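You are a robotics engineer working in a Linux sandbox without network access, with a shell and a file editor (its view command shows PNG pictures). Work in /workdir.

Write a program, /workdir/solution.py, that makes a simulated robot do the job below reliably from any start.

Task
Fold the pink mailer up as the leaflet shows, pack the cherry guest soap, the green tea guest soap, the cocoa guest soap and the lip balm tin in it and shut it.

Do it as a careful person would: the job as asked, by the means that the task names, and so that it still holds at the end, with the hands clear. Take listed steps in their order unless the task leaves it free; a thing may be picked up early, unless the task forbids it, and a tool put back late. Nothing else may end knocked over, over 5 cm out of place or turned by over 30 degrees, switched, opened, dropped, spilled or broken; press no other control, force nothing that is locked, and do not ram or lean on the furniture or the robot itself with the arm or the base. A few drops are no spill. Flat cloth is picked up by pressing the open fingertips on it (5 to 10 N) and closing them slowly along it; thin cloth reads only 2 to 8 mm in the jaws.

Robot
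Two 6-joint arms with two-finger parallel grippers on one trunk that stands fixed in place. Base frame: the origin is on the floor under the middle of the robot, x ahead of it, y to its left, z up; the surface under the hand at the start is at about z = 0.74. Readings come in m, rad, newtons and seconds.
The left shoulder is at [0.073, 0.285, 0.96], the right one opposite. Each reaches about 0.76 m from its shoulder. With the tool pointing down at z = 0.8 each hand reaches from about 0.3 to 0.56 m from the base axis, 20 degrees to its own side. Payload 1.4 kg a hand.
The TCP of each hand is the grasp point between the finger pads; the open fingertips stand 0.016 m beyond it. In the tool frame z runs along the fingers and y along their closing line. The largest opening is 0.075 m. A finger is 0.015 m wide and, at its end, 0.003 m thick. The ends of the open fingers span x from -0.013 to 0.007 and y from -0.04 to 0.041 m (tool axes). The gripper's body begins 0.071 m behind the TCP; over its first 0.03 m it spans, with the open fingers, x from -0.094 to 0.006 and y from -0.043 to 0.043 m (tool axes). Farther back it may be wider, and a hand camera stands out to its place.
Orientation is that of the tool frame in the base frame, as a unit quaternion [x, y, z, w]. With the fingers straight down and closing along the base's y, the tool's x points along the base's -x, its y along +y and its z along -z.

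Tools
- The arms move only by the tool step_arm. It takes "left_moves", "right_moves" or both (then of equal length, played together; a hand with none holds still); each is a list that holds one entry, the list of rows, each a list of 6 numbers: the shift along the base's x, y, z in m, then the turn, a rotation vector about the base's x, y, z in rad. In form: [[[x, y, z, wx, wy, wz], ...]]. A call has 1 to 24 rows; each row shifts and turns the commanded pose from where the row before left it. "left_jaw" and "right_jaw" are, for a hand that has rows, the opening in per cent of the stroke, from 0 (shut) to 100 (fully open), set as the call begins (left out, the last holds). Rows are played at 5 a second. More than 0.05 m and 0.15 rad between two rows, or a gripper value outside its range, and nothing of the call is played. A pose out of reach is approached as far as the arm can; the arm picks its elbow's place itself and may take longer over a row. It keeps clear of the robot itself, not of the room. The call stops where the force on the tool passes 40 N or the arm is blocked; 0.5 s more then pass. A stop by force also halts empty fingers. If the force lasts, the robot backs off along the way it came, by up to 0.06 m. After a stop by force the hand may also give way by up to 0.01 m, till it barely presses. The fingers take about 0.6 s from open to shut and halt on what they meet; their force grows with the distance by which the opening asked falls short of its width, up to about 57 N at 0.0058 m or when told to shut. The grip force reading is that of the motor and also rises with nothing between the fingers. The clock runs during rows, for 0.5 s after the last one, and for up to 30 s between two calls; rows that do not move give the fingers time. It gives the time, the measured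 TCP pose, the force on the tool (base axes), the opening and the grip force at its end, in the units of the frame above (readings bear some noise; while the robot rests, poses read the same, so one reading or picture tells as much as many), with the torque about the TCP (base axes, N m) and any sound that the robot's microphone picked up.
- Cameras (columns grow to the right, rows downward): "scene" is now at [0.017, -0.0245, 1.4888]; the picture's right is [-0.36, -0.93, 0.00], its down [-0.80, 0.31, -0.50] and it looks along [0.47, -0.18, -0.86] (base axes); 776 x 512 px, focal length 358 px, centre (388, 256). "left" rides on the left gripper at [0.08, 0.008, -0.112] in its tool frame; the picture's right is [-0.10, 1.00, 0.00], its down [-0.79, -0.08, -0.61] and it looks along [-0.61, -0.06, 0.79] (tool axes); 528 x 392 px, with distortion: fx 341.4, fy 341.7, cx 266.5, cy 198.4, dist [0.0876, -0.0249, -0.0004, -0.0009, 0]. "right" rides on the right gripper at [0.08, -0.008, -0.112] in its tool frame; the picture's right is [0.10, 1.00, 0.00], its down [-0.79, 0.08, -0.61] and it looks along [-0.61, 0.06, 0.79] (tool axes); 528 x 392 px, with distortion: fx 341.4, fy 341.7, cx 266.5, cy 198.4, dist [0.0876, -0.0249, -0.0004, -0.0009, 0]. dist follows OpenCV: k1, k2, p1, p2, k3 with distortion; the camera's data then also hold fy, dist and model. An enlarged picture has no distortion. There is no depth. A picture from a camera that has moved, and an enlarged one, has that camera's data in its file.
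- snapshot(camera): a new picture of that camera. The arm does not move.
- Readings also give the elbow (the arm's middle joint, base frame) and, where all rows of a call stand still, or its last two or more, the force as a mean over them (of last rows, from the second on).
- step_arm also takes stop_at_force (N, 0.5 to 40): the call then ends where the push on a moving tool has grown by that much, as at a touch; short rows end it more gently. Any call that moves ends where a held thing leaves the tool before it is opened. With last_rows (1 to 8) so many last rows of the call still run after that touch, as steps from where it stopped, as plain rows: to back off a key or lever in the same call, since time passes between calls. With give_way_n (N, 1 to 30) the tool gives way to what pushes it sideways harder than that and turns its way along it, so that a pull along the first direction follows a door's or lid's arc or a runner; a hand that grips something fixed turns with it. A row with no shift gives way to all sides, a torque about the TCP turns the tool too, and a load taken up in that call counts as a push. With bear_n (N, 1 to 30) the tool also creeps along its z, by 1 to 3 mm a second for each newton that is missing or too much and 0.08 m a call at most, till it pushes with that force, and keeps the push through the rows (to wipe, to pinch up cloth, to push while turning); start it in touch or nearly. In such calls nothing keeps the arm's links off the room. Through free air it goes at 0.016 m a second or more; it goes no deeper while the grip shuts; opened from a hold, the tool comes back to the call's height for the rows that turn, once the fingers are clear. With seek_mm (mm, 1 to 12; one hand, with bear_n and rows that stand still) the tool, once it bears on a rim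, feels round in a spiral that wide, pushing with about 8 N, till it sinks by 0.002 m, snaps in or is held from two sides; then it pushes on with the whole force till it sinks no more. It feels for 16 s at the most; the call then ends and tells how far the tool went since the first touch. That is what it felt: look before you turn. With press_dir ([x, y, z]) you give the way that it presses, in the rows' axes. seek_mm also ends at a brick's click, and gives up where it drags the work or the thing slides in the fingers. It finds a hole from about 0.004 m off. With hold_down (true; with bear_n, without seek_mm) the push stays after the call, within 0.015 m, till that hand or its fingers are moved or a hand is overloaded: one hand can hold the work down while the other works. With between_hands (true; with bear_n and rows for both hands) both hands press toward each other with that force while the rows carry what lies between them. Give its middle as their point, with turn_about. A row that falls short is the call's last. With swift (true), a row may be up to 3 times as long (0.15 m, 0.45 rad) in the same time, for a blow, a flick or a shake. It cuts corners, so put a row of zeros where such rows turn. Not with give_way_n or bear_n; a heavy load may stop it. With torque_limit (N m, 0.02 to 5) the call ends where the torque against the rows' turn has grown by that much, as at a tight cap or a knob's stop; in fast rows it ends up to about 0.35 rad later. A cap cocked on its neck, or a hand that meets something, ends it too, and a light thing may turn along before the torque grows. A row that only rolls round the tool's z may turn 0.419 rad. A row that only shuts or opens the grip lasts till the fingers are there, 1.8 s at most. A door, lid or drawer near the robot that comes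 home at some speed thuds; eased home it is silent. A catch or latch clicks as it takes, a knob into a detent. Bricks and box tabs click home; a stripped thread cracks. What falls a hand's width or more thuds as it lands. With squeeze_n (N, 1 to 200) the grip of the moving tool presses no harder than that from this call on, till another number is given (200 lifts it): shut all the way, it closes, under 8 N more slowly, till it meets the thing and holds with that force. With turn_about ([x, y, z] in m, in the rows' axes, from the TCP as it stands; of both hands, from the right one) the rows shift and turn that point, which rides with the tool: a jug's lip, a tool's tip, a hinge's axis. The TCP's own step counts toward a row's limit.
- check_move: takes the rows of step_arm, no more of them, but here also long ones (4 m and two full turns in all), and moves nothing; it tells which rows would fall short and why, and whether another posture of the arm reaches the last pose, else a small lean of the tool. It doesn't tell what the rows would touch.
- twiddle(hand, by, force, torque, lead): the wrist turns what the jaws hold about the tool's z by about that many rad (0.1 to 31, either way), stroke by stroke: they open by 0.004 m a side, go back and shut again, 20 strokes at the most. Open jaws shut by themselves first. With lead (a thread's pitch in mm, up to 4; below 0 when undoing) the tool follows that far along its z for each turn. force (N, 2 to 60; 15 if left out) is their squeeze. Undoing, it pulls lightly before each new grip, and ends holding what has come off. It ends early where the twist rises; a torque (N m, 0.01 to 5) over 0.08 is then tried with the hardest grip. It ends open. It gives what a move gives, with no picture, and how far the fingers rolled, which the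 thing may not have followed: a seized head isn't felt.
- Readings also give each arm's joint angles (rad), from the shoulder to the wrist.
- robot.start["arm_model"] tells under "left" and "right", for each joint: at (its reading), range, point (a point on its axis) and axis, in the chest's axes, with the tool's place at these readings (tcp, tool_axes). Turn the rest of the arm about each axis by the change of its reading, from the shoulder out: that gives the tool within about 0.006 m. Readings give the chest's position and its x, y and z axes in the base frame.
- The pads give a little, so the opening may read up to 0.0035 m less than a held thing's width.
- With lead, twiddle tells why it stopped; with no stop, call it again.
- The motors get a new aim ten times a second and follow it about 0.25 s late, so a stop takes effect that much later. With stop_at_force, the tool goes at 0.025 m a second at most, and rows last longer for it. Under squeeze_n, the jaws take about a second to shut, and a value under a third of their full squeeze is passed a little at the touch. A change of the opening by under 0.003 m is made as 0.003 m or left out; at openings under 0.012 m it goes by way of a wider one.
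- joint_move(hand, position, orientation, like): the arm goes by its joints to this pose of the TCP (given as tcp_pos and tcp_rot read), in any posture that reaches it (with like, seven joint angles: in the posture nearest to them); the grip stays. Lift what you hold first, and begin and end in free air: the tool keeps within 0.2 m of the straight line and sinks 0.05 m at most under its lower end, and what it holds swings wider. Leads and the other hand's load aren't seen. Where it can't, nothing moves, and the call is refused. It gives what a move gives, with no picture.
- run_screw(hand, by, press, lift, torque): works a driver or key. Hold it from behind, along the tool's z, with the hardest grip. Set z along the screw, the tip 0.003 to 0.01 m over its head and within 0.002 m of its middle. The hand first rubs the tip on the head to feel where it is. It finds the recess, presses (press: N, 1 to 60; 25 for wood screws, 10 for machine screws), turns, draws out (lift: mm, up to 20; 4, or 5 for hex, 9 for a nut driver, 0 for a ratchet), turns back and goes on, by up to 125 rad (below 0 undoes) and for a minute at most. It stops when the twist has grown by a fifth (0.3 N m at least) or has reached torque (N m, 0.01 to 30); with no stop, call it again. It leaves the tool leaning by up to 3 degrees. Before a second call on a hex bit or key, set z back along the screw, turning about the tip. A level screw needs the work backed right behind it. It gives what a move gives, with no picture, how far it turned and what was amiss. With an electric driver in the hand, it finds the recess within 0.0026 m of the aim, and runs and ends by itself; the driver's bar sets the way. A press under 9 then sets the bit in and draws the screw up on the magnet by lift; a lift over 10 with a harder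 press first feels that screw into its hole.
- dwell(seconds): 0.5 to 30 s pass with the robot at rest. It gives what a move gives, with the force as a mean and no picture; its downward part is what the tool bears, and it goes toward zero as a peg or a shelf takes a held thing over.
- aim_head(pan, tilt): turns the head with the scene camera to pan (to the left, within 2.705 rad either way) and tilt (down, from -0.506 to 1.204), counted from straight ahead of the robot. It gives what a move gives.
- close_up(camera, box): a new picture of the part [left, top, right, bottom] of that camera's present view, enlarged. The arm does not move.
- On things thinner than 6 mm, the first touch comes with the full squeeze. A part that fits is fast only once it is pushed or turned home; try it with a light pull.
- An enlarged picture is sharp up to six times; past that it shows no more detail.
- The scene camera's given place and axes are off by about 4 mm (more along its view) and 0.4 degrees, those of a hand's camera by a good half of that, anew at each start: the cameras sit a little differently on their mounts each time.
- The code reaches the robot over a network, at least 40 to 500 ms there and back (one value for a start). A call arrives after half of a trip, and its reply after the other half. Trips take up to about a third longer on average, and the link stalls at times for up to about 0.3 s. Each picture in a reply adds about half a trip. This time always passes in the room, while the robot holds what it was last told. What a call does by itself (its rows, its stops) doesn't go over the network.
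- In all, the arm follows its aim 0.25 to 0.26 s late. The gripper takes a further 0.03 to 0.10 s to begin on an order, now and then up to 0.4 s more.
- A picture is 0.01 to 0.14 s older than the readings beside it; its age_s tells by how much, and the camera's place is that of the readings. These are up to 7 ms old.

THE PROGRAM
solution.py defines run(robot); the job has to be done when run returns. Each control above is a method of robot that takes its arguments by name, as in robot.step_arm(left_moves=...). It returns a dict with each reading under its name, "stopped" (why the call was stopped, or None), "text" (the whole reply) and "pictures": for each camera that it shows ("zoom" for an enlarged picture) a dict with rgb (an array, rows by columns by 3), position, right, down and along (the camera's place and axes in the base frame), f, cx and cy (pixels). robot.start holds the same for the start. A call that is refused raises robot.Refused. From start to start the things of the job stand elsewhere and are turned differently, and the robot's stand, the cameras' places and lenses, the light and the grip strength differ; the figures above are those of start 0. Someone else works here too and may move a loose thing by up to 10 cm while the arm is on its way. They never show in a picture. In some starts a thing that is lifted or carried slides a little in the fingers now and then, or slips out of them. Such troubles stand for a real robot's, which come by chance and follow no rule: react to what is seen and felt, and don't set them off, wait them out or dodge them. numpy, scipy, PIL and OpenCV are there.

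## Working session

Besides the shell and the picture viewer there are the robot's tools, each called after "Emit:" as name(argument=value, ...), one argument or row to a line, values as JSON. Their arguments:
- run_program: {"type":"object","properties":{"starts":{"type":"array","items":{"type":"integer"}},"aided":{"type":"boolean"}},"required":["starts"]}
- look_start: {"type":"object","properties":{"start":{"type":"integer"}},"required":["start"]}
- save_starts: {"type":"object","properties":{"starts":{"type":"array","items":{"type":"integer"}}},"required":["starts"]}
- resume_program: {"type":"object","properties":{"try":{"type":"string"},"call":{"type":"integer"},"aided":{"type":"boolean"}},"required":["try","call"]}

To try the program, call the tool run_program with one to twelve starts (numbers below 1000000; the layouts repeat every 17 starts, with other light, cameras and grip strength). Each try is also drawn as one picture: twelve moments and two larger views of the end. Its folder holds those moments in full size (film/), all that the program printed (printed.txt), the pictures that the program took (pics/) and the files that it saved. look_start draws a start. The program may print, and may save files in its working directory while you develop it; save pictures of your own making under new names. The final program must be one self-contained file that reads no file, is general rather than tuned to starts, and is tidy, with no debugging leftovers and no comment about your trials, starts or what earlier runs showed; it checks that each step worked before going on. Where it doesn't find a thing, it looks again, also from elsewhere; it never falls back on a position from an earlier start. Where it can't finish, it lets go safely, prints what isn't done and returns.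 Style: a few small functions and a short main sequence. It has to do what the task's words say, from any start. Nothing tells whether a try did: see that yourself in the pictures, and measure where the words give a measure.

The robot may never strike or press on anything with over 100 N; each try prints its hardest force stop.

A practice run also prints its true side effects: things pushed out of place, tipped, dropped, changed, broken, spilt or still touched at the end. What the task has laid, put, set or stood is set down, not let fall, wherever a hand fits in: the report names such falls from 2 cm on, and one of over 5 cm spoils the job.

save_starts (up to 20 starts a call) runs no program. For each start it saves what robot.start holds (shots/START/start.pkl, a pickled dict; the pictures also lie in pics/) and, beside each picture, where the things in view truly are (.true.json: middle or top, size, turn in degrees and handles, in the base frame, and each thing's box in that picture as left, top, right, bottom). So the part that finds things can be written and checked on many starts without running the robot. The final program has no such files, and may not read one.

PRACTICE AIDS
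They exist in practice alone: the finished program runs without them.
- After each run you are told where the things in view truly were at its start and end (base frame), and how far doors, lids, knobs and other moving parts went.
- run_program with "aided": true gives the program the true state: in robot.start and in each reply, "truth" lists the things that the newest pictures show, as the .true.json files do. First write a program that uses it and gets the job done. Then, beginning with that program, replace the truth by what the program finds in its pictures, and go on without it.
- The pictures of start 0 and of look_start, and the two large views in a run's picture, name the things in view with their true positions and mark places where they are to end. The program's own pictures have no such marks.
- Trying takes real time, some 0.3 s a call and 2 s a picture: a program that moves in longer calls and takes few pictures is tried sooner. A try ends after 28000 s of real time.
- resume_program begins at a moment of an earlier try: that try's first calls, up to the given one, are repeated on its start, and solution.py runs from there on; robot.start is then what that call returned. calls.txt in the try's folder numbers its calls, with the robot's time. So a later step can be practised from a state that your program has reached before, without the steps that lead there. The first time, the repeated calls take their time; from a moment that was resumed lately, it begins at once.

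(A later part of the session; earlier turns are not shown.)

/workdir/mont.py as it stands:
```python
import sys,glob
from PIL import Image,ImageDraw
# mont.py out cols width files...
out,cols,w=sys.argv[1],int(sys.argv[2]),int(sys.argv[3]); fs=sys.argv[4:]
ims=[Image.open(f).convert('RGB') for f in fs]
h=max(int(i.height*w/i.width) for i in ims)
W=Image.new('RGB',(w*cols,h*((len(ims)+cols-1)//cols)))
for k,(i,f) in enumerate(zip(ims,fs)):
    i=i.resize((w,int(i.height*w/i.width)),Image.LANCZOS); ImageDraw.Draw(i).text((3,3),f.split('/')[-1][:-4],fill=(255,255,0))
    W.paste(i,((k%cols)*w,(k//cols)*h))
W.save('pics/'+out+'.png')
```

Emit:
run_program(
  starts=[14,1,0,9],
  aided=true,
)

```text
start 14: the program ran to its end; ended at 257 s after 193 calls; force stops 0; side effects: none; picture: runs/124_start14/film.png
truly, at the start (base frame, m): pink mailer middle [0.412, -0.109, 0.741], turned -109.0 degrees; cherry guest soap middle [0.509, 0.232, 0.757], turned 64.0 degrees; pink mailer inside top [0.416, -0.11, 0.743], turned -109.0 degrees; green tea guest soap middle [0.419, 0.276, 0.757], turned 64.0 degrees; cocoa guest soap middle [0.371, -0.4, 0.757], turned -90.0 degrees; lip balm tin middle [0.471, -0.4, 0.757], turned -90.0 degrees; pink mailer right outer wall middle [0.367, -0.236, 0.741], turned to 0.0 degrees (shut 90.0, open 0.0); pink mailer right wall top middle [0.356, -0.269, 0.741], turned to 0.0 degrees (shut 90.0, open 0.0); pink mailer right inner wall middle [0.344, -0.302, 0.741], turned to 0.0 degrees (shut 90.0, open 0.0); pink mailer right back ear middle [0.458, -0.261, 0.741], turned to 0.0 degrees (shut 90.0, open 0.0); pink mailer right front ear middle [0.28, -0.199, 0.741], turned to -0.0 degrees (shut 90.0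, open 0.0); sample board middle [0.421, -0.4, 0.744], turned -90.0 degrees; pink mailer back wall middle [0.502, -0.14, 0.741], turned to -0.0 degrees (shut 90.0, open 0.0); pink mailer front wall middle [0.322, -0.077, 0.741], turned to 0.0 degrees (shut 90.0, open 0.0); pink mailer right lid wing middle [0.554, -0.281, 0.741], turned to 0.0 degrees (shut 90.0, open 0.0); pink mailer left front ear middle [0.365, 0.044, 0.741], turned to -0.0 degrees (shut 90.0, open 0.0)
truly, at the end (base frame, m): pink mailer middle [0.419, -0.071, 0.766], turned -108.0 degrees; cherry guest soap middle [0.509, 0.232, 0.757], turned 64.0 degrees; pink mailer inside top [0.423, -0.072, 0.766], turned -108.0 degrees; green tea guest soap middle [0.419, 0.276, 0.757], turned 64.0 degrees; cocoa guest soap middle [0.371, -0.4, 0.757], turned -90.0 degrees; lip balm tin middle [0.471, -0.4, 0.757], turned -90.0 degrees; pink mailer right wall top middle [0.412, -0.174, 0.825], turned to 81.2 degrees (shut 90.0, open 0.0); pink mailer right front ear middle [0.369, -0.16, 0.807], turned to 89.6 degrees (shut 90.0, open 0.0); pink mailer right outer wall middle [0.399, -0.173, 0.795], turned to 89.6 degrees (shut 90.0, open 0.0); pink mailer right inner wall middle [0.402, -0.167, 0.797], turned to 98.1 degrees (shut 90.0, open 0.0); pink mailer right back ear middle [0.465, -0.221, 0.742], turned to 0.1 degrees (shut 90.0, open 0.0); pink mailer front wall middle [0.374, -0.057, 0.82], turned to 90.0 degrees (shut 90.0, open 0.0); sample board middle [0.421, -0.4, 0.744], turned -90.0 degrees; pink mailer right lid wing middle [0.564, -0.23, 0.759], turned to 46.4 degrees (shut 90.0, open 0.0); pink mailer back wall middle [0.506, -0.098, 0.742], turned to 22.9 degrees (shut 90.0, open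 0.0); order board middle [0.464, 0.254, 0.744], turned 64.0 degrees
truly, parts that move: pink mailer right outer wall turns from 90 (shut) to 0 (open) degrees: 0 at the start, 0 to 90.4 on the way, 89.6 at the end; pink mailer right wall top turns from 90 (shut) to 0 (open) degrees: 0 at the start, 0 to 98.3 on the way, 81.2 at the end; pink mailer right inner wall turns from 90 (shut) to 0 (open) degrees: 0 at the start, -0.3 to 109.6 on the way, 98.1 at the end; pink mailer right back ear turns from 90 (shut) to 0 (open) degrees: 0 at the start, -1.5 to 0.8 on the way, 0.1 at the end; pink mailer right front ear turns from 90 (shut) to 0 (open) degrees: -0 at the start, -0 to 154.8 on the way, 89.6 at the end; pink mailer back wall turns from 90 (shut) to 0 (open) degrees: -0 at the start, -0 to 67.5 on the way, 22.9 at the end; pink mailer front wall turns from 90 (shut) to 0 (open) degrees: 0 at the start, 0 to 90.9 on the way, 90 at the end; pink mailer right lid wing turns from 90 (shut) to 0 (open) degrees: 0 at the start, 0 to 81.5 on the way, 46.4 at the end

start 1: the program ran to its end; ended at 211 s after 160 calls; force stops 0; side effects: mailer front is still touched; picture: runs/124_start1/film.png
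truly, at the start (base frame, m): pink mailer middle [0.461, 0.047, 0.741], turned -68.0 degrees; cherry guest soap middle [0.43, 0.373, 0.757], turned -103.0 degrees; pink mailer inside top [0.465, 0.048, 0.743], turned -68.0 degrees; green tea guest soap middle [0.527, 0.349, 0.757], turned -103.0 degrees; cocoa guest soap middle [0.421, -0.3, 0.757], turned -90.0 degrees; lip balm tin middle [0.521, -0.3, 0.757], turned -90.0 degrees; pink mailer left inner wall middle [0.384, 0.236, 0.741], turned to 0.0 degrees (shut 90.0, open 0.0); pink mailer left wall top middle [0.397, 0.204, 0.741], turned to 0.0 degrees (shut 90.0, open 0.0); pink mailer left outer wall middle [0.41, 0.172, 0.741], turned to 0.0 degrees (shut 90.0, open 0.0); pink mailer front wall middle [0.373, 0.011, 0.741], turned to 0.0 degrees (shut 90.0, open 0.0); pink mailer right front ear middle [0.422, -0.108, 0.741], turned to -0.0 degrees (shut 90.0, open 0.0); pink mailer left front ear middle [0.325, 0.131, 0.741], turned to -0.0 degrees (shut 90.0, open 0.0); pink mailer left back ear middle [0.5, 0.201, 0.741], turned to 0.0 degrees (shut 90.0, open 0.0); order board middle [0.479, 0.361, 0.744], turned -103.0 degrees; pink mailer right outer wall middle [0.512, -0.078, 0.741], turned to 0.0 degrees (shut 90.0, open 0.0); pink mailer right wall top middle [0.525, -0.111, 0.741], turned to 0.0 degrees (shut 90.0, open 0.0)
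truly, at the end (base frame, m): pink mailer middle [0.473, 0.045, 0.741], turned -69.0 degrees; cherry guest soap middle [0.43, 0.373, 0.757], turned -103.0 degrees; pink mailer inside top [0.477, 0.047, 0.743], turned -69.0 degrees; green tea guest soap middle [0.527, 0.349, 0.757], turned -103.0 degrees; cocoa guest soap middle [0.421, -0.3, 0.757], turned -90.0 degrees; lip balm tin middle [0.521, -0.3, 0.757], turned -90.0 degrees; pink mailer front wall middle [0.413, 0.022, 0.773], turned to 88.9 degrees (shut 90.0, open 0.0); pink mailer right front ear middle [0.458, -0.098, 0.772], turned to -0.1 degrees (shut 90.0, open 0.0); pink mailer left front ear middle [0.403, 0.13, 0.772], turned to 81.7 degrees (shut 90.0, open 0.0); pink mailer left outer wall middle [0.426, 0.171, 0.742], turned to 0.2 degrees (shut 90.0, open 0.0); pink mailer left back ear middle [0.515, 0.198, 0.749], turned to -0.7 degrees (shut 90.0, open 0.0); pink mailer left wall top middle [0.413, 0.204, 0.742], turned to -0.2 degrees (shut 90.0, open 0.0); pink mailer right outer wall middle [0.521, -0.081, 0.742], turned to 0.6 degrees (shut 90.0, open 0.0); pink mailer left inner wall middle [0.401, 0.236, 0.742], turned to -0.1 degrees (shut 90.0, open 0.0); pink mailer right wall top middle [0.533, -0.114, 0.742], turned to 1.2 degrees (shut 90.0, open 0.0); pink mailer back wall middle [0.562, 0.079, 0.75], turned to 15.9 degrees (shut 90.0, open 0.0)
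truly, parts that move: pink mailer left inner wall turns from 90 (shut) to 0 (open) degrees: 0 at the start, -0.1 to 0 on the way, -0.1 at the end; pink mailer left wall top turns from 90 (shut) to 0 (open) degrees: 0 at the start, -0.3 to 0 on the way, -0.2 at the end; pink mailer left outer wall turns from 90 (shut) to 0 (open) degrees: 0 at the start, -2.9 to 0.4 on the way, 0.2 at the end; pink mailer front wall turns from 90 (shut) to 0 (open) degrees: 0 at the start, 0 to 89.8 on the way, 88.9 at the end; pink mailer right front ear turns from 90 (shut) to 0 (open) degrees: -0 at the start, -0.2 to -0 on the way, -0.1 at the end; pink mailer left front ear turns from 90 (shut) to 0 (open) degrees: -0 at the start, -0 to 157.6 on the way, 81.7 at the end; pink mailer left back ear turns from 90 (shut) to 0 (open) degrees: 0 at the start, -0.7 to 0 on the way, -0.7 at the end; pink mailer right outer wall turns from 90 (shut) to 0 (open) degrees: 0 at the start, 0 to 2.3 on the way, 0.6 at the end

start 0: the program ran to its end; ended at 238 s after 175 calls; force stops 0; side effects: mailer front is still touched; picture: runs/124_start0/film.png
truly, at the start (base frame, m): pink mailer middle [0.461, -0.183, 0.741], turned -96.0 degrees; cherry guest soap middle [0.39, 0.135, 0.757], turned -88.0 degrees; pink mailer inside top [0.465, -0.183, 0.743], turned -96.0 degrees; green tea guest soap middle [0.489, 0.139, 0.757], turned -88.0 degrees; cocoa guest soap middle [0.352, -0.506, 0.757], turned -110.0 degrees; lip balm tin middle [0.446, -0.54, 0.757], turned -110.0 degrees; pink mailer right front ear middle [0.354, -0.301, 0.741], turned to -0.0 degrees (shut 90.0, open 0.0); pink mailer left front ear middle [0.38, -0.045, 0.741], turned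 to -0.0 degrees (shut 90.0, open 0.0); pink mailer right wall top middle [0.444, -0.352, 0.741], turned to 0.0 degrees (shut 90.0, open 0.0); pink mailer right outer wall middle [0.448, -0.317, 0.741], turned to 0.0 degrees (shut 90.0, open 0.0); pink mailer right inner wall middle [0.441, -0.386, 0.741], turned to 0.0 degrees (shut 90.0, open 0.0); pink mailer front wall middle [0.366, -0.173, 0.741], turned to 0.0 degrees (shut 90.0, open 0.0); order board middle [0.439, 0.137, 0.744], turned -88.0 degrees; pink mailer left wall top middle [0.478, -0.014, 0.741], turned to 0.0 degrees (shut 90.0, open 0.0); pink mailer left inner wall middle [0.481, 0.021, 0.741], turned to 0.0 degrees (shut 90.0, open 0.0); sample board middle [0.399, -0.523, 0.744], turned -110.0 degrees
truly, at the end (base frame, m): pink mailer middle [0.458, -0.167, 0.741], turned -98.0 degrees; cherry guest soap middle [0.39, 0.135, 0.757], turned -88.0 degrees; cocoa guest soap middle [0.352, -0.506, 0.757], turned -110.0 degrees; lip balm tin middle [0.446, -0.54, 0.757], turned -110.0 degrees; pink mailer front wall middle [0.395, -0.158, 0.773], turned to 90.1 degrees (shut 90.0, open 0.0); pink mailer right back ear middle [0.487, -0.278, 0.778], turned to 77.9 degrees (shut 90.0, open 0.0); pink mailer right front ear middle [0.409, -0.264, 0.772], turned to 85.3 degrees (shut 90.0, open 0.0); pink mailer left front ear middle [0.413, -0.031, 0.772], turned to 0.0 degrees (shut 90.0, open 0.0); pink mailer right lid wing middle [0.536, -0.295, 0.864], turned to 2.6 degrees (shut 90.0, open 0.0); pink mailer right outer wall middle [0.439, -0.301, 0.742], turned to 0.3 degrees (shut 90.0, open 0.0); pink mailer right wall top middle [0.434, -0.335, 0.742], turned to -0.3 degrees (shut 90.0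, open 0.0); pink mailer left outer wall middle [0.477, -0.034, 0.742], turned to 0.6 degrees (shut 90.0, open 0.0); pink mailer back wall middle [0.529, -0.177, 0.772], turned to 75.2 degrees (shut 90.0, open 0.0); pink mailer right inner wall middle [0.429, -0.369, 0.742], turned to -0.4 degrees (shut 90.0, open 0.0); pink mailer lid middle [0.553, -0.181, 0.863], turned to 0.6 degrees (shut 90.0, open 0.0); pink mailer left wall top middle [0.482, 0.001, 0.742], turned to 1.3 degrees (shut 90.0, open 0.0)
truly, parts that move: pink mailer right front ear turns from 90 (shut) to 0 (open) degrees: -0 at the start, -0 to 153.2 on the way, 85.3 at the end; pink mailer left front ear turns from 90 (shut) to 0 (open) degrees: -0 at the start, -0 to -0 on the way, 0 at the end; pink mailer right wall top turns from 90 (shut) to 0 (open) degrees: 0 at the start, -2.6 to 0 on the way, -0.3 at the end; pink mailer right outer wall turns from 90 (shut) to 0 (open) degrees: 0 at the start, -8.1 to 0.3 on the way, 0.3 at the end; pink mailer right inner wall turns from 90 (shut) to 0 (open) degrees: 0 at the start, -2 to 0 on the way, -0.4 at the end; pink mailer front wall turns from 90 (shut) to 0 (open) degrees: 0 at the start, 0 to 91.2 on the way, 90.1 at the end; pink mailer left wall top turns from 90 (shut) to 0 (open) degrees: 0 at the start, 0 to 4.4 on the way, 1.3 at the end; pink mailer left inner wall turns from 90 (shut) to 0 (open) degrees: 0 at the start, 0 to 0 on the way, -0 at the end

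start 9: the program ran to its end; ended at 153 s after 94 calls; force stops 0; side effects: mailer back is still touched; picture: runs/124_start9/film.png
truly, at the start (base frame, m): pink mailer middle [0.384, -0.077, 0.741], turned -68.0 degrees; cherry guest soap middle [0.445, 0.204, 0.757], turned -92.0 degrees; pink mailer inside top [0.388, -0.076, 0.743], turned -68.0 degrees; green tea guest soap middle [0.545, 0.201, 0.757], turned -92.0 degrees; cocoa guest soap middle [0.438, -0.454, 0.757], turned -63.0 degrees; lip balm tin middle [0.528, -0.41, 0.757], turned -63.0 degrees; pink mailer right front ear middle [0.344, -0.231, 0.741], turned to -0.0 degrees (shut 90.0, open 0.0); pink mailer left wall top middle [0.321, 0.081, 0.741], turned to 0.0 degrees (shut 90.0, open 0.0); pink mailer left front ear middle [0.249, 0.007, 0.741], turned to -0.0 degrees (shut 90.0, open 0.0); pink mailer left outer wall middle [0.334, 0.048, 0.741], turned to 0.0 degrees (shut 90.0, open 0.0); pink mailer left inner wall middle [0.308, 0.113, 0.741], turned to 0.0 degrees (shut 90.0, open 0.0); pink mailer right outer wall middle [0.434, -0.202, 0.741], turned to 0.0 degrees (shut 90.0, open 0.0); pink mailer right wall top middle [0.447, -0.235, 0.741], turned to 0.0 degrees (shut 90.0, open 0.0); pink mailer right inner wall middle [0.46, -0.267, 0.741], turned to 0.0 degrees (shut 90.0, open 0.0); pink mailer front wall middle [0.296, -0.112, 0.741], turned to 0.0 degrees (shut 90.0, open 0.0); pink mailer left back ear middle [0.424, 0.077, 0.741], turned to 0.0 degrees (shut 90.0, open 0.0)
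truly, at the end (base frame, m): pink mailer middle [0.43, -0.101, 0.742], turned -85.0 degrees; cherry guest soap middle [0.445, 0.204, 0.757], turned -92.0 degrees; pink mailer inside top [0.434, -0.1, 0.743], turned -85.0 degrees; green tea guest soap middle [0.545, 0.201, 0.757], turned -92.0 degrees; cocoa guest soap middle [0.438, -0.454, 0.757], turned -63.0 degrees; lip balm tin middle [0.528, -0.41, 0.757], turned -63.0 degrees; pink mailer back wall middle [0.525, -0.093, 0.741], turned to -0.0 degrees (shut 90.0, open 0.0); pink mailer left front ear middle [0.325, 0.02, 0.742], turned to 0.0 degrees (shut 90.0, open 0.0); pink mailer front wall middle [0.335, -0.108, 0.742], turned to 0.0 degrees (shut 90.0, open 0.0); pink mailer left back ear middle [0.513, 0.035, 0.742], turned to 0.0 degrees (shut 90.0, open 0.0); pink mailer lid middle [0.619, -0.085, 0.742], turned to 0.0 degrees (shut 90.0, open 0.0); pink mailer left lid wing middle [0.611, 0.03, 0.742], turned to 0.0 degrees (shut 90.0, open 0.0); pink mailer left outer wall middle [0.419, 0.034, 0.742], turned to 0.0 degrees (shut 90.0, open 0.0); pink mailer left wall top middle [0.416, 0.069, 0.742], turned to 0.1 degrees (shut 90.0, open 0.0); pink mailer right back ear middle [0.534, -0.221, 0.742], turned to 0.0 degrees (shut 90.0, open 0.0); pink mailer left inner wall middle [0.413, 0.103, 0.742], turned to -0.0 degrees (shut 90.0, open 0.0)
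truly, parts that move: pink mailer right front ear turns from 90 (shut) to 0 (open) degrees: -0 at the start, -0 to -0 on the way, 0 at the end; pink mailer left wall top turns from 90 (shut) to 0 (open) degrees: 0 at the start, 0 to 0.1 on the way, 0.1 at the end; pink mailer left front ear turns from 90 (shut) to 0 (open) degrees: -0 at the start, -0 to -0 on the way, 0 at the end; pink mailer left outer wall turns from 90 (shut) to 0 (open) degrees: 0 at the start, 0 to 0 on the way, 0 at the end; pink mailer left inner wall turns from 90 (shut) to 0 (open) degrees: 0 at the start, 0 to 0 on the way, -0 at the end; pink mailer right outer wall turns from 90 (shut) to 0 (open) degrees: 0 at the start, 0 to 0 on the way, -0 at the end; pink mailer right wall top turns from 90 (shut) to 0 (open) degrees: 0 at the start, 0 to 0 on the way, 0 at the end; pink mailer right inner wall turns from 90 (shut) to 0 (open) degrees: 0 at the start, 0 to 0 on the way, -0 at the end
```

```bash
cd /workdir; for s in 14 0; do echo "#### $s"; grep -v "touch_down\|choose\|withdraw" runs/124_start$s/log.txt | cut -c1-170 | sed 's/fold_walls\///; s/fold_side\///'; done
```

```text
#### 14
=== 0 survey t=0 real=0
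gauge [ 1.3 -3.1 -0.4] edge 250.0
=== 51 lay_out t=66 real=74
   place l [413 -112 -19] -> [428 -97 -19] 1.4 [33 59 21 99] [35 212 28 99] rim 25
   place r [413 -112 -19] -> [428 -67 23] 2.1 [17 70 21 99] [38 196 28 99] rim 39
54 track  379/0.75 moved [0 -0 0] err [ 0.2 -0.1  0. ]  
57 track  344/0.74 moved [0 1 0] err [0.5 1.3 0.1]  
62 lay_out/drag l[37 147 5]P[0 1 -3] r[37 110 4]P[1 -1 -4]  M[423 -97 -19 0]
68 track  454/0.75 moved [-4 -4 0] err [-0.4 -0.9  0.2]  
   place l [424 -101 -19] -> [424 -101 -19] 0.3 [33 54 21 99] [35 208 28 99] rim 25
   place r [424 -101 -19] -> [424 -71 23] 2.1 [16 66 21 99] [39 191 28 99] rim 39
=== 68 take_front_wall left t=89 real=104
72 track  274/0.60 moved [1 1 -0] err [ 0.1 -0.3  0.1]  
75 take_front_wall/pin_back_wall r[100 -45 5]P[-0 -0 -14] 
78 track  306/0.77 moved [-0 0 -0] err [-0.1 -0.2  0.1]  
79 take_front_wall l[-101 59 17]P[1 0 -1] 
80 take_front_wall l[-102 61 5]P[1 0 -3] 
81 take_front_wall l[-88 59 7]P[6 0 -3] 
82 take_front_wall l[-93 55 31]P[1 2 4] B=3 M[423 -97 -19 3]
83 take_front_wall l[-68 50 90]P[2 -0 2] B=22 F=6 M[428 -99 -19 23]
84 take_front_wall l[-38 41 120]P[2 -1 -1]w25.2/1 B=44 M[440 -103 -19 44]
85 take_front_wall l[-40 39 119]P[2 -1 -0]w2.2/59 B=47 M[443 -104 -19 47]
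=== 85 break_back_crease left t=114 real=141
86 break_back_crease l[7 40 149]P[2 0 0]w2.1/59 B=68 F=3 M[461 -110 -19 68]
90 park/travel r[-9 332 185]P[-1 0 1] B=60 M[469 -114 -19 65]
91 break_back_crease l[-62 36 77]P[0 -1 -4]w2.2/59 B=29 F=24 M[440 -103 -18 25]
93 break_back_crease l[-87 40 22]P[-0 0 -5]w2.2/59 F=48 M[425 -94 -18 0]
=== 94 raise_back_wall right t=126 real=175
97 track  448/0.79 moved [3 5 1] err [ 0.8  2.  -0. ] B28(29) 
   sweep r 60>-80 60>-80 70>-80 70>-100 40>-120 40>-120 40>-120 30>-100 30>-80 [15 178 6 2 99]
99 arrive/travel r[176 153 45]P[0 1 0] L=0
101 track  319/0.88 moved [-1 -4 -0] err [-0.1 -0.6 -0.2]  
102 raise_back_wall r[3 79 56]P[-2 -2 -3] B=51 rw=77 M[434 -85 -16 0]
104 raise_back_wall r[-8 78 45]P[-2 -2 -2] B=50 rw=81
106 raise_back_wall r[-8 78 45]P[-2 -2 -2] 
108 raise_back_wall r[111 99 104]P[0 1 -0] B=27 rw=47
=== 109 raise_front_wall left t=151 real=227
110 raise_front_wall l[-61 40 31]P[-2 1 -1]w2.2/59 F=89 M[433 -95 -17 0]
112 raise_front_wall l[-60 39 32]P[0 -0 -4]w2.2/59 
117 track  322/0.62 moved [9 1 1] err [ 0.4 -0.1  0. ] B67(27) rw0(47) 
=== 117 hold_box left t=158 real=246
   place r [435 -98 -17] -> [435 -98 -17] 1.4 [32 40 19 99] [52 168 62 99] rim 25
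118 hold_box l[-66 40 30]P[-0 0 -10]w2.2/59 
121 track  323/0.62 moved [-1 1 0] err [-0.2  1.2  0.1] B67(27) rw0(47) 
=== 121 fold_ear right t=161 real=254
   sweep r 40>-80 30>-80 30>-80 30>-80 30>-80 30>-80 30>-100 [22 61 35 10 65]
124 track  116/0.49 54/0.21 moved [-0 0 -0] err [-0.5  1.3  0.1] B67(27) rw0(47) 
125 fold_ear/push_round r[-42 71 33]P[-2 0 1] rfe=155
126 fold_ear/push_round r[-42 71 33]P[-2 0 2] 
127 fold_ear/push_round r[-38 146 79]P[-0 2 3] rfe=88
=== 127 fold_ear right t=175 real=284
   sweep r 50>-80 50>-80 50>-80 40>-80 40>-60 50>-60 50>-60 [35 121 16 9 73]
131 track  167/0.42 55/0.16 moved [1 -2 0] err [ 0.6 -0.4  0.4] B67(27) rw0(47) 
132 fold_ear/push_round r[54 69 43]P[0 -1 -1] rbe=-2 B=22
133 fold_ear/push_round r[54 69 43]P[0 -1 -1] 
134 fold_ear/push_round r[26 151 75]P[-0 1 1] 
=== 134 raise_flap right t=189 real=315
137 track  172/0.38 55/0.13 moved [0 1 0] err [0.8 0.5 0.6] rbe86(-2) B67(22) rw0(47) 
138 raise_flap l[-65 43 43]P[-0 -0 1]w2.2/59 lo=2 lt=4 M[433 -93 -17 6]
140 raise_flap r[-5 207 23]P[-0 -4 -2]  M[442 -79 -15 5]
142 raise_flap l[-65 54 30]P[0 -2 -15]w2.2/59 ro=10 rt=5 ri=5 F=91 lo=1 lt=1 M[441 -78 -16 0]
144 raise_flap r[-2 181 25]P[-1 -5 -1] ro=12 rt=13 ri=13
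146 raise_flap r[-7 149 36]P[-0 -4 -2] ro=28 rt=19 ri=11
148 raise_flap r[-6 124 45]P[1 -3 -2] ro=51 rt=11 ri=6
150 raise_flap r[1 96 55]P[2 -3 -5] ro=81 rt=4 ri=-0
152 raise_flap r[9 108 95]P[-4 2 7] ro=76 rt=11 ri=5
154 raise_flap r[13 146 98]P[-0 0 1] ro=78
=== 155 roll_over right t=204 real=375
156 roll_over r[16 118 103]P[-1 0 3] ro=88 rt=12 ri=6
157 roll_over r[17 112 91]P[-0 -1 -2] ro=90 rt=21 ri=11 rfe=90
158 roll_over r[18 104 80]P[-0 -1 -3] rt=51 ri=13
159 roll_over r[21 93 68]P[-0 0 -2] rt=83
160 roll_over r[42 84 59]P[2 1 -5] ro=86 rt=94
161 roll_over r[49 82 46]P[1 2 -4]w66.1/1 rt=88 ri=39
162 roll_over r[45 90 33]P[-1 3 -3]w56.3/1 ro=89 rt=98 ri=54
163 roll_over r[41 92 27]P[-1 3 -2]w44.5/1 ri=63 M[438 -81 -16 0]
164 roll_over r[41 89 22]P[-1 4 -2]w32.9/1  M[436 -85 -16 0]
165 roll_over r[42 91 23]P[2 2 -4]w13.2/8 rt=71 ri=103
=== 165 lock right t=217 real=417
166 lock r[42 89 24]P[-0 0 0]w13.0/8 
167 lock r[42 90 23]P[-0 0 1]w16.1/0 
168 lock r[42 89 23]P[0 -0 -1]w13.0/7 
169 lock r[42 89 23]P[0 -0 -0]w16.1/0 
170 lock r[41 90 23]P[1 -0 -1]w9.2/15 ri=110
171 lock r[41 91 22]P[1 0 -6]w9.0/14 ri=108
172 lock r[41 92 22]P[1 1 -10]w9.2/15 rt=79 ri=102
173 lock r[40 93 20]P[2 1 -12]w9.2/15 rt=81 ri=99 [click, click]
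=== 179 hold_box right t=242 real=493
184 track FAIL 24/0.06 5/0.02 moved [0 0 0] err [ 14.8 -24.5   1.6] rt88(81) ri92(98) rbe90(0) B89(23) rw0(46) 
187 track FAIL 57/0.13 53/0.12 moved [0 0 0] err [ 14.8 -23.5   1.6] rt88(81) ri92(98) rbe90(0) B89(23) rw0(46) 
190 track FAIL 76/0.14 74/0.14 moved [0 0 0] err [ 14.8 -23.5   1.6] rt88(81) ri92(98) rbe90(0) B89(23) rw0(46) 
193 track FAIL 53/0.12 60/0.13 moved [0 0 0] err [ 14.8 -23.5   1.6] rt88(81) ri92(98) rbe90(0) B89(23) rw0(46) 
FAILED Trouble('the mailer is not found')  fold_next_side fold_side hold_box take arrive inspect
=== 193 FAILED t=257 real=512
#### 0
=== 0 survey t=0 real=0
gauge [-5.5  1.  -0.1] edge 240.0
=== 50 lay_out t=65 real=75
   place l [456 -182 -6] -> [441 -167 -12] 1.5 [18 70 21 99] [36 250 28 99] rim 35
   place r [456 -182 -6] -> [396 -152 18] 18.3 [2 9 21 99] [7 189 28 99] rim 15
53 track  313/0.70 moved [0 0 0] err [0.3 0.2 0. ]  
56 track  296/0.72 moved [-0 1 0] err [0.  0.9 0.2]  
61 lay_out/drag l[24 135 3]P[-1 2 -4] r[3 119 4]P[-2 -1 -5]  M[452 -174 -9 0]
67 track  387/0.68 moved [6 -6 2] err [ 0.5 -0.  -0.5]  
   place l [447 -173 -10] -> [447 -173 -10] 0.9 [12 72 21 99] [35 258 28 99] rim 35
   place r [447 -173 -10] -> [402 -143 20] 15.9 [2 22 21 99] [13 186 28 99] rim 5
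=== 67 take_front_wall left t=91 real=109
71 track  300/0.67 moved [-1 -0 -0] err [-0.4 -0.3 -0.6]  
74 take_front_wall/pin_back_wall r[95 -46 4]P[-0 0 -13] 
78 track  227/0.81 moved [-0 -0 -0] err [-0.8 -0.5 -0.6]  
79 take_front_wall l[-104 63 15]P[-1 -0 3] 
80 take_front_wall l[-101 61 7]P[0 0 -2] 
81 take_front_wall l[-87 60 8]P[6 -0 -3] 
82 take_front_wall l[-94 54 30]P[3 1 3] B=2 M[452 -174 -9 2]
83 take_front_wall l[-67 50 90]P[3 -0 1] F=6 B=22 M[457 -175 -9 22]
84 take_front_wall l[-38 43 123]P[3 -1 -1]w25.1/0 B=44 M[470 -177 -9 44]
85 take_front_wall l[-41 41 121]P[2 -1 -1]w2.3/57 B=46 M[472 -177 -9 47]
=== 85 break_back_crease left t=116 real=148
86 break_back_crease l[11 42 152]P[2 -0 -1]w2.3/57 F=1 B=69 M[493 -181 -9 69]
90 park/travel r[50 124 263]P[0 -0 -1]  M[500 -183 -10 65]
92 break_back_crease l[-64 39 80]P[-1 -1 -4]w2.3/57 F=24 B=30 M[468 -177 -9 25]
94 break_back_crease l[-88 43 24]P[1 -1 -7]w2.3/56 F=48 M[452 -171 -9 0]
=== 95 raise_back_wall right t=130 real=184
98 track  471/0.74 moved [1 3 1] err [ 0.  -0.1 -0. ] B30(29) 
   sweep r 70>-60 70>-60 60>-80 70>-80 40>-100 30>-120 40>-120 40>-100 40>-80 [15 217 13 2 99]
100 arrive/travel r[152 154 48]P[1 -1 -0] L=0
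102 track  361/0.81 moved [-1 -0 0] err [ 0.1 -0.5 -0. ]  
103 raise_back_wall r[110 105 90]P[-2 -1 1] B=66 rw=14 L=3 M[454 -167 -7 1]
105 raise_back_wall r[3 78 60]P[-3 -3 -4] rbe=-5 rw=3 L=8
107 raise_back_wall r[3 78 59]P[-3 -3 -4] 
109 raise_back_wall r[3 78 59]P[-3 -3 -4] 
111 raise_back_wall r[112 100 106]P[0 0 1] rbe=-1 B=80 L=1
=== 112 raise_front_wall left t=158 real=244
113 raise_front_wall l[-62 41 33]P[-2 0 -2]w2.3/56 F=90 M[454 -173 -8 0]
115 raise_front_wall l[-62 40 34]P[1 -1 -5]w2.3/57 
120 track  427/0.89 moved [3 -1 1] err [ 0.6  0.2 -0.3] B80(79) 
=== 120 hold_box left t=165 real=265
   place r [449 -172 -8] -> [449 -172 -8] 3.5 [26 105 25 99] [26 190 65 99] rim 35
121 hold_box l[-65 44 32]P[-0 0 -10]w2.3/57 
124 track  357/0.86 moved [0 -0 0] err [ 0.7  0.  -0.2]  
=== 124 fold_ear right t=169 real=274
   sweep r 30>-80 30>-80 30>-80 30>-80 30>-80 30>-80 30>-100 [43 119 38 11 55]
127 track  322/0.90 moved [-0 -1 -0] err [ 0.3 -0.7 -0.4]  
128 fold_ear/push_round r[-44 70 36]P[-1 -1 -1] rfe=153
129 fold_ear/push_round r[-44 70 36]P[-1 -1 -1] 
130 fold_ear/push_round r[-39 143 82]P[-0 2 2] rfe=87
=== 130 fold_ear right t=183 real=308
   sweep r 60>-60 60>-60 60>-60 60>-60 60>-60 60>-60 60>-60 [32 137 29 10 93]
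134 track  296/0.84 moved [0 1 0] err [ 0.7 -0.2 -0.3]  
135 fold_ear/push_round r[50 71 43]P[2 -2 -1] rbe=137 B=62
136 fold_ear/push_round r[51 71 43]P[3 -2 -1] 
137 fold_ear/push_round r[12 151 69]P[-1 1 1] rbe=78
=== 137 raise_flap right t=196 real=343
140 track  235/0.43 483/0.83 moved [0 -1 -0] err [ 1.  -0.7 -0.6]  
141 raise_flap l[-65 47 46]P[-0 -0 -1]w2.0/57 lt=4 lo=2 M[453 -172 -8 7]
143 raise_flap r[-12 205 27]P[1 -2 -1] rt=-3 ro=-8 ri=-2
145 raise_flap l[-65 51 32]P[-0 1 -11]w2.3/57 rt=-0 ro=0 ri=-0 lt=1 lo=1 M[458 -163 -8 0]
147 raise_flap r[-18 172 27]P[1 -1 -1] F=91
149 raise_flap r[-16 144 36]P[1 -2 -1] 
151 raise_flap r[-8 119 46]P[1 -1 -2] 
153 raise_flap r[1 93 52]P[1 -0 -1] rfe=90 M[458 -166 -8 0]
155 raise_flap r[13 107 99]P[1 -0 -1] rfe=87
157 raise_flap r[11 145 98]P[2 0 -2] 
=== 158 roll_over right t=211 real=395
159 roll_over r[15 116 102]P[3 -0 -3] 
160 roll_over r[7 106 80]P[2 -0 -1] 
161 roll_over r[-1 102 64]P[2 0 -2] 
162 roll_over r[5 98 53]P[1 0 -1] 
163 roll_over r[24 96 41]P[4 -0 -4] 
164 roll_over r[47 89 42]P[4 0 -3]w66.0/0 
165 roll_over r[43 92 30]P[2 0 -1]w56.1/0 
166 roll_over r[41 93 26]P[3 -0 -2]w43.9/0 
167 roll_over r[42 94 24]P[3 -0 -3]w33.0/0 
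168 roll_over r[42 99 23]P[2 0 -1]w11.9/0 
=== 168 lock right t=224 real=427
169 lock r[42 95 23]P[1 1 -1]w2.6/8 rbe=89
170 lock r[35 94 14]P[-2 1 -3]w2.6/7 B=74
171 lock r[33 94 12]P[-3 1 -5]w2.6/8 
172 lock r[30 94 9]P[-1 2 -9]w2.6/8 
   LAG 0.17
FAILED Trouble('the tabs of the right wall do not click in')  fold_next_side fold_side lock require
=== 175 FAILED t=238 real=471
```

```bash
cd /workdir && echo "#### 1"; sed -n '/=== .* break_back/,/hold_box/p' runs/124_start1/log.txt | cut -c1-170| sed 's/fold_walls\///';  echo "#### 9"; grep -v "touch_down\|withdraw" runs/124_start9/log.txt | cut -c1-400| sed 's/fold_walls\///'
```

```text
#### 1
=== 67 break_back_crease right t=91 real=112
68 break_back_crease r[8 39 150]P[1 0 1]w2.3/53 F=2 B=68 M[499 62 22 68]
70 break_back_crease/withdraw l[94 -21 51]P[0 -0 0] L=2
72 park/travel l[-15 394 189]P[0 0 1] B=66
73 break_back_crease r[-67 38 74]P[3 -2 -7]w2.3/53 F=26 B=24 M[472 52 22 23]
75 break_back_crease r[-86 40 22]P[0 -0 -8]w2.3/53 F=47 B=17 M[461 46 22 0]
=== 76 raise_back_wall left t=103 real=145
79 track  427/0.77 moved [0 -1 0] err [-0.  -0.3  0.1] B16(17) 
   sweep l 60>-40 60>-40 70>-80 70>-100 50>-100 30>-100 30>-120 30>-100 40>-100 [17 152 -4 2 99]
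83 track  439/0.81 moved [0 1 -0] err [-0.   0.5 -0.1]  
84 raise_back_wall l[-12 76 52]P[-1 -0 -1]  M[466 41 20 0]
86 raise_back_wall l[-12 76 52]P[-1 -0 -1] 
88 raise_back_wall l[-12 76 52]P[-1 -0 -1] 
90 raise_back_wall l[108 101 106]P[0 0 1] L=-1
=== 91 raise_front_wall right t=128 real=202
92 raise_front_wall r[-58 38 32]P[-2 0 -1]w2.3/53 F=88 M[470 52 21 0]
94 raise_front_wall r[-57 37 33]P[-0 -0 -3]w2.3/53 
99 track  248/0.53 43/0.08 moved [7 5 -1] err [-0.6  0.6  0.4] B59(17) 
=== 99 hold_box right t=134 real=217
#### 9
=== 0 survey t=0 real=0
gauge [-15.8  -3.8  -0.8] edge 230.0
=== 50 lay_out t=80 real=83
   place l [368 -81 21] -> [428 -111 -3] 1.9 [44 43 21 99] [33 246 28 99] rim 35
   place r [368 -81 21] -> [428 -96 21] 2.1 [13 57 21 99] [22 210 28 99] rim 25
   choose l lay_out/drag 0.1 20>-40 [51 69 33 30 99]
   choose r lay_out/drag 0.1 20>-40 [64 167 33 30 99]
53 track  273/0.81 moved [0 -0 -0] err [ 0.1 -0.2 -0. ]  
56 track  284/0.77 moved [-1 0 0] err [-0.8 -0.   0.2]  
61 lay_out/drag l[116 58 4]P[2 -2 -4] r[17 171 4]P[0 2 -6]  M[415 -98 10 0]
67 track  47/0.07 470/0.77 moved [-30 9 12] err [-0.7 -0.3  0.3]  
   place l [398 -102 10] -> [428 -102 -2] 1.6 [42 43 21 99] [33 246 28 99] rim 25
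   place r [398 -102 10] -> [428 -102 22] 2.3 [12 56 21 99] [20 209 28 99] rim 25
   choose l lay_out/drag 0.1 20>-40 [51 116 33 30 99]
   choose r lay_out/drag 0.1 20>-40 [65 168 33 30 99]
70 track  384/0.76 moved [-0 -0 -0] err [-0.7 -0.6  0.2]  
74 track  312/0.77 moved [-0 -0 -0] err [-0.8 -0.7  0.2]  
79 lay_out/drag l[79 116 4]P[2 -1 -3] r[29 136 4]P[1 1 -6]  M[430 -101 5 0]
85 track  474/0.74 moved [-15 -3 7] err [-0.5  0.2 -0.1]  
   place l [414 -105 4] -> [414 -105 4] 0.6 [44 24 21 99] [25 234 28 99] rim 35
   place r [414 -105 4] -> [429 -90 22] 1.8 [14 61 21 99] [25 207 28 99] rim 15
=== 85 take_front_wall left t=136 real=154
   choose r take_front_wall/pin_back_wall 0.3 40>-100 [28 273 27 23 51]
89 track  241/0.68 moved [-0 0 -0] err [-0.7  0.3 -0.1]  
92 take_front_wall/pin_back_wall r[95 -47 3]P[-0 -0 -14] 
   TEXT clock: 152.9 left_tcp_pos: [0.3117, -0.0533, 0.7957] left_tcp_rot: [0.644, 0.761, 0.047, 0.07] left_force: [-3.0, 7.9, 0.3] left_moment: [-0.07, 0.08, -0.08] left_width: 0.0749 left_finger_force: 0.0 left_joint angles: [1.04, 0.845, 0.0, 1.374, 0.82, 1.707, -0.372] left_elbow: [0.1701, 0.113, 1.135] l q[ 59.6  48.4  78.8  47.    7.7 -21.3] aim[ 60.   50.1  76.2  47.1   8.6 -19.8]
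94 arrive/travel l[-106 71 33]P[0 0 0]  STOP left hand out of reach, approached as far as the arm can
FAILED Trouble('left hand out of reach, approached as far as the arm can')  fold_walls take_front_wall arrive travel go play require
=== 94 FAILED t=153 real=173
```

```bash
cd /workdir && sed -n '/=== .* hold_box/,$p' runs/124_start1/log.txt | cut -c1-170| head -20; python3 mont.py m 3 520 runs/124_start1/f068s.png runs/124_start1/f073s.png runs/124_start1/f075s.png runs/124_start14/f086s.png runs/124_start14/f093s.png runs/124_start14/f102s.png runs/124_start0/f103s.png runs/124_start0/f105s.png runs/124_start0/f143s.png
```

```text
=== 99 hold_box right t=134 real=217
   place l [474 57 22] -> [474 57 22] 1.1 [33 50 23 99] [37 213 63 99] rim 45
100 fold_side/hold_box r[-65 39 32]P[-0 0 -8]w2.3/53 
103 track  252/0.50 251/0.45 moved [0 0 0] err [-0.4  0.9  0.5] B59(17) 
=== 103 fold_ear left t=137 real=225
   sweep l 30>-100 30>-100 40>-100 50>-100 50>-100 50>-100 50>-100 [39 112 36 10 54]
106 track  133/0.38 133/0.38 moved [0 -0 -0] err [-0.4  0.4  0.5] B59(17) 
107 fold_ear/push_round l[-48 69 33]P[-1 -2 -2] lfe=157
108 fold_ear/push_round l[-48 69 33]P[-1 -2 -2] 
109 fold_ear/push_round l[-33 156 75]P[1 1 3] lfe=90
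=== 109 fold_ear left t=151 real=257
   sweep l 40>-60 40>-60 50>-80 50>-80 50>-80 50>-60 50>-60 [34 143 21 9 75]
113 track  164/0.44 153/0.37 moved [2 -0 -1] err [ 0.2  0.3 -0.1] B59(17) 
114 fold_ear/push_round l[57 69 46]P[1 -3 -2] B=15
115 fold_ear/push_round l[57 69 46]P[1 -3 -2] 
116 fold_ear/push_round l[29 151 75]P[-1 3 2] 
=== 116 raise_flap left t=166 real=294
119 track FAIL 208/0.35 191/0.32 moved [0 0 0] err [ 0.2  0.3 -0.1] lbe86(-1) B59(15) 
122 track  262/0.47 263/0.46 moved [4 3 2] err [4.4 3.5 2.2] lbe86(-1) B47(15) 
125 track  250/0.42 250/0.42 moved [-4 -3 -2] err [ 0.9  0.5 -0.2] lbe86(-1) B41(15) 
```

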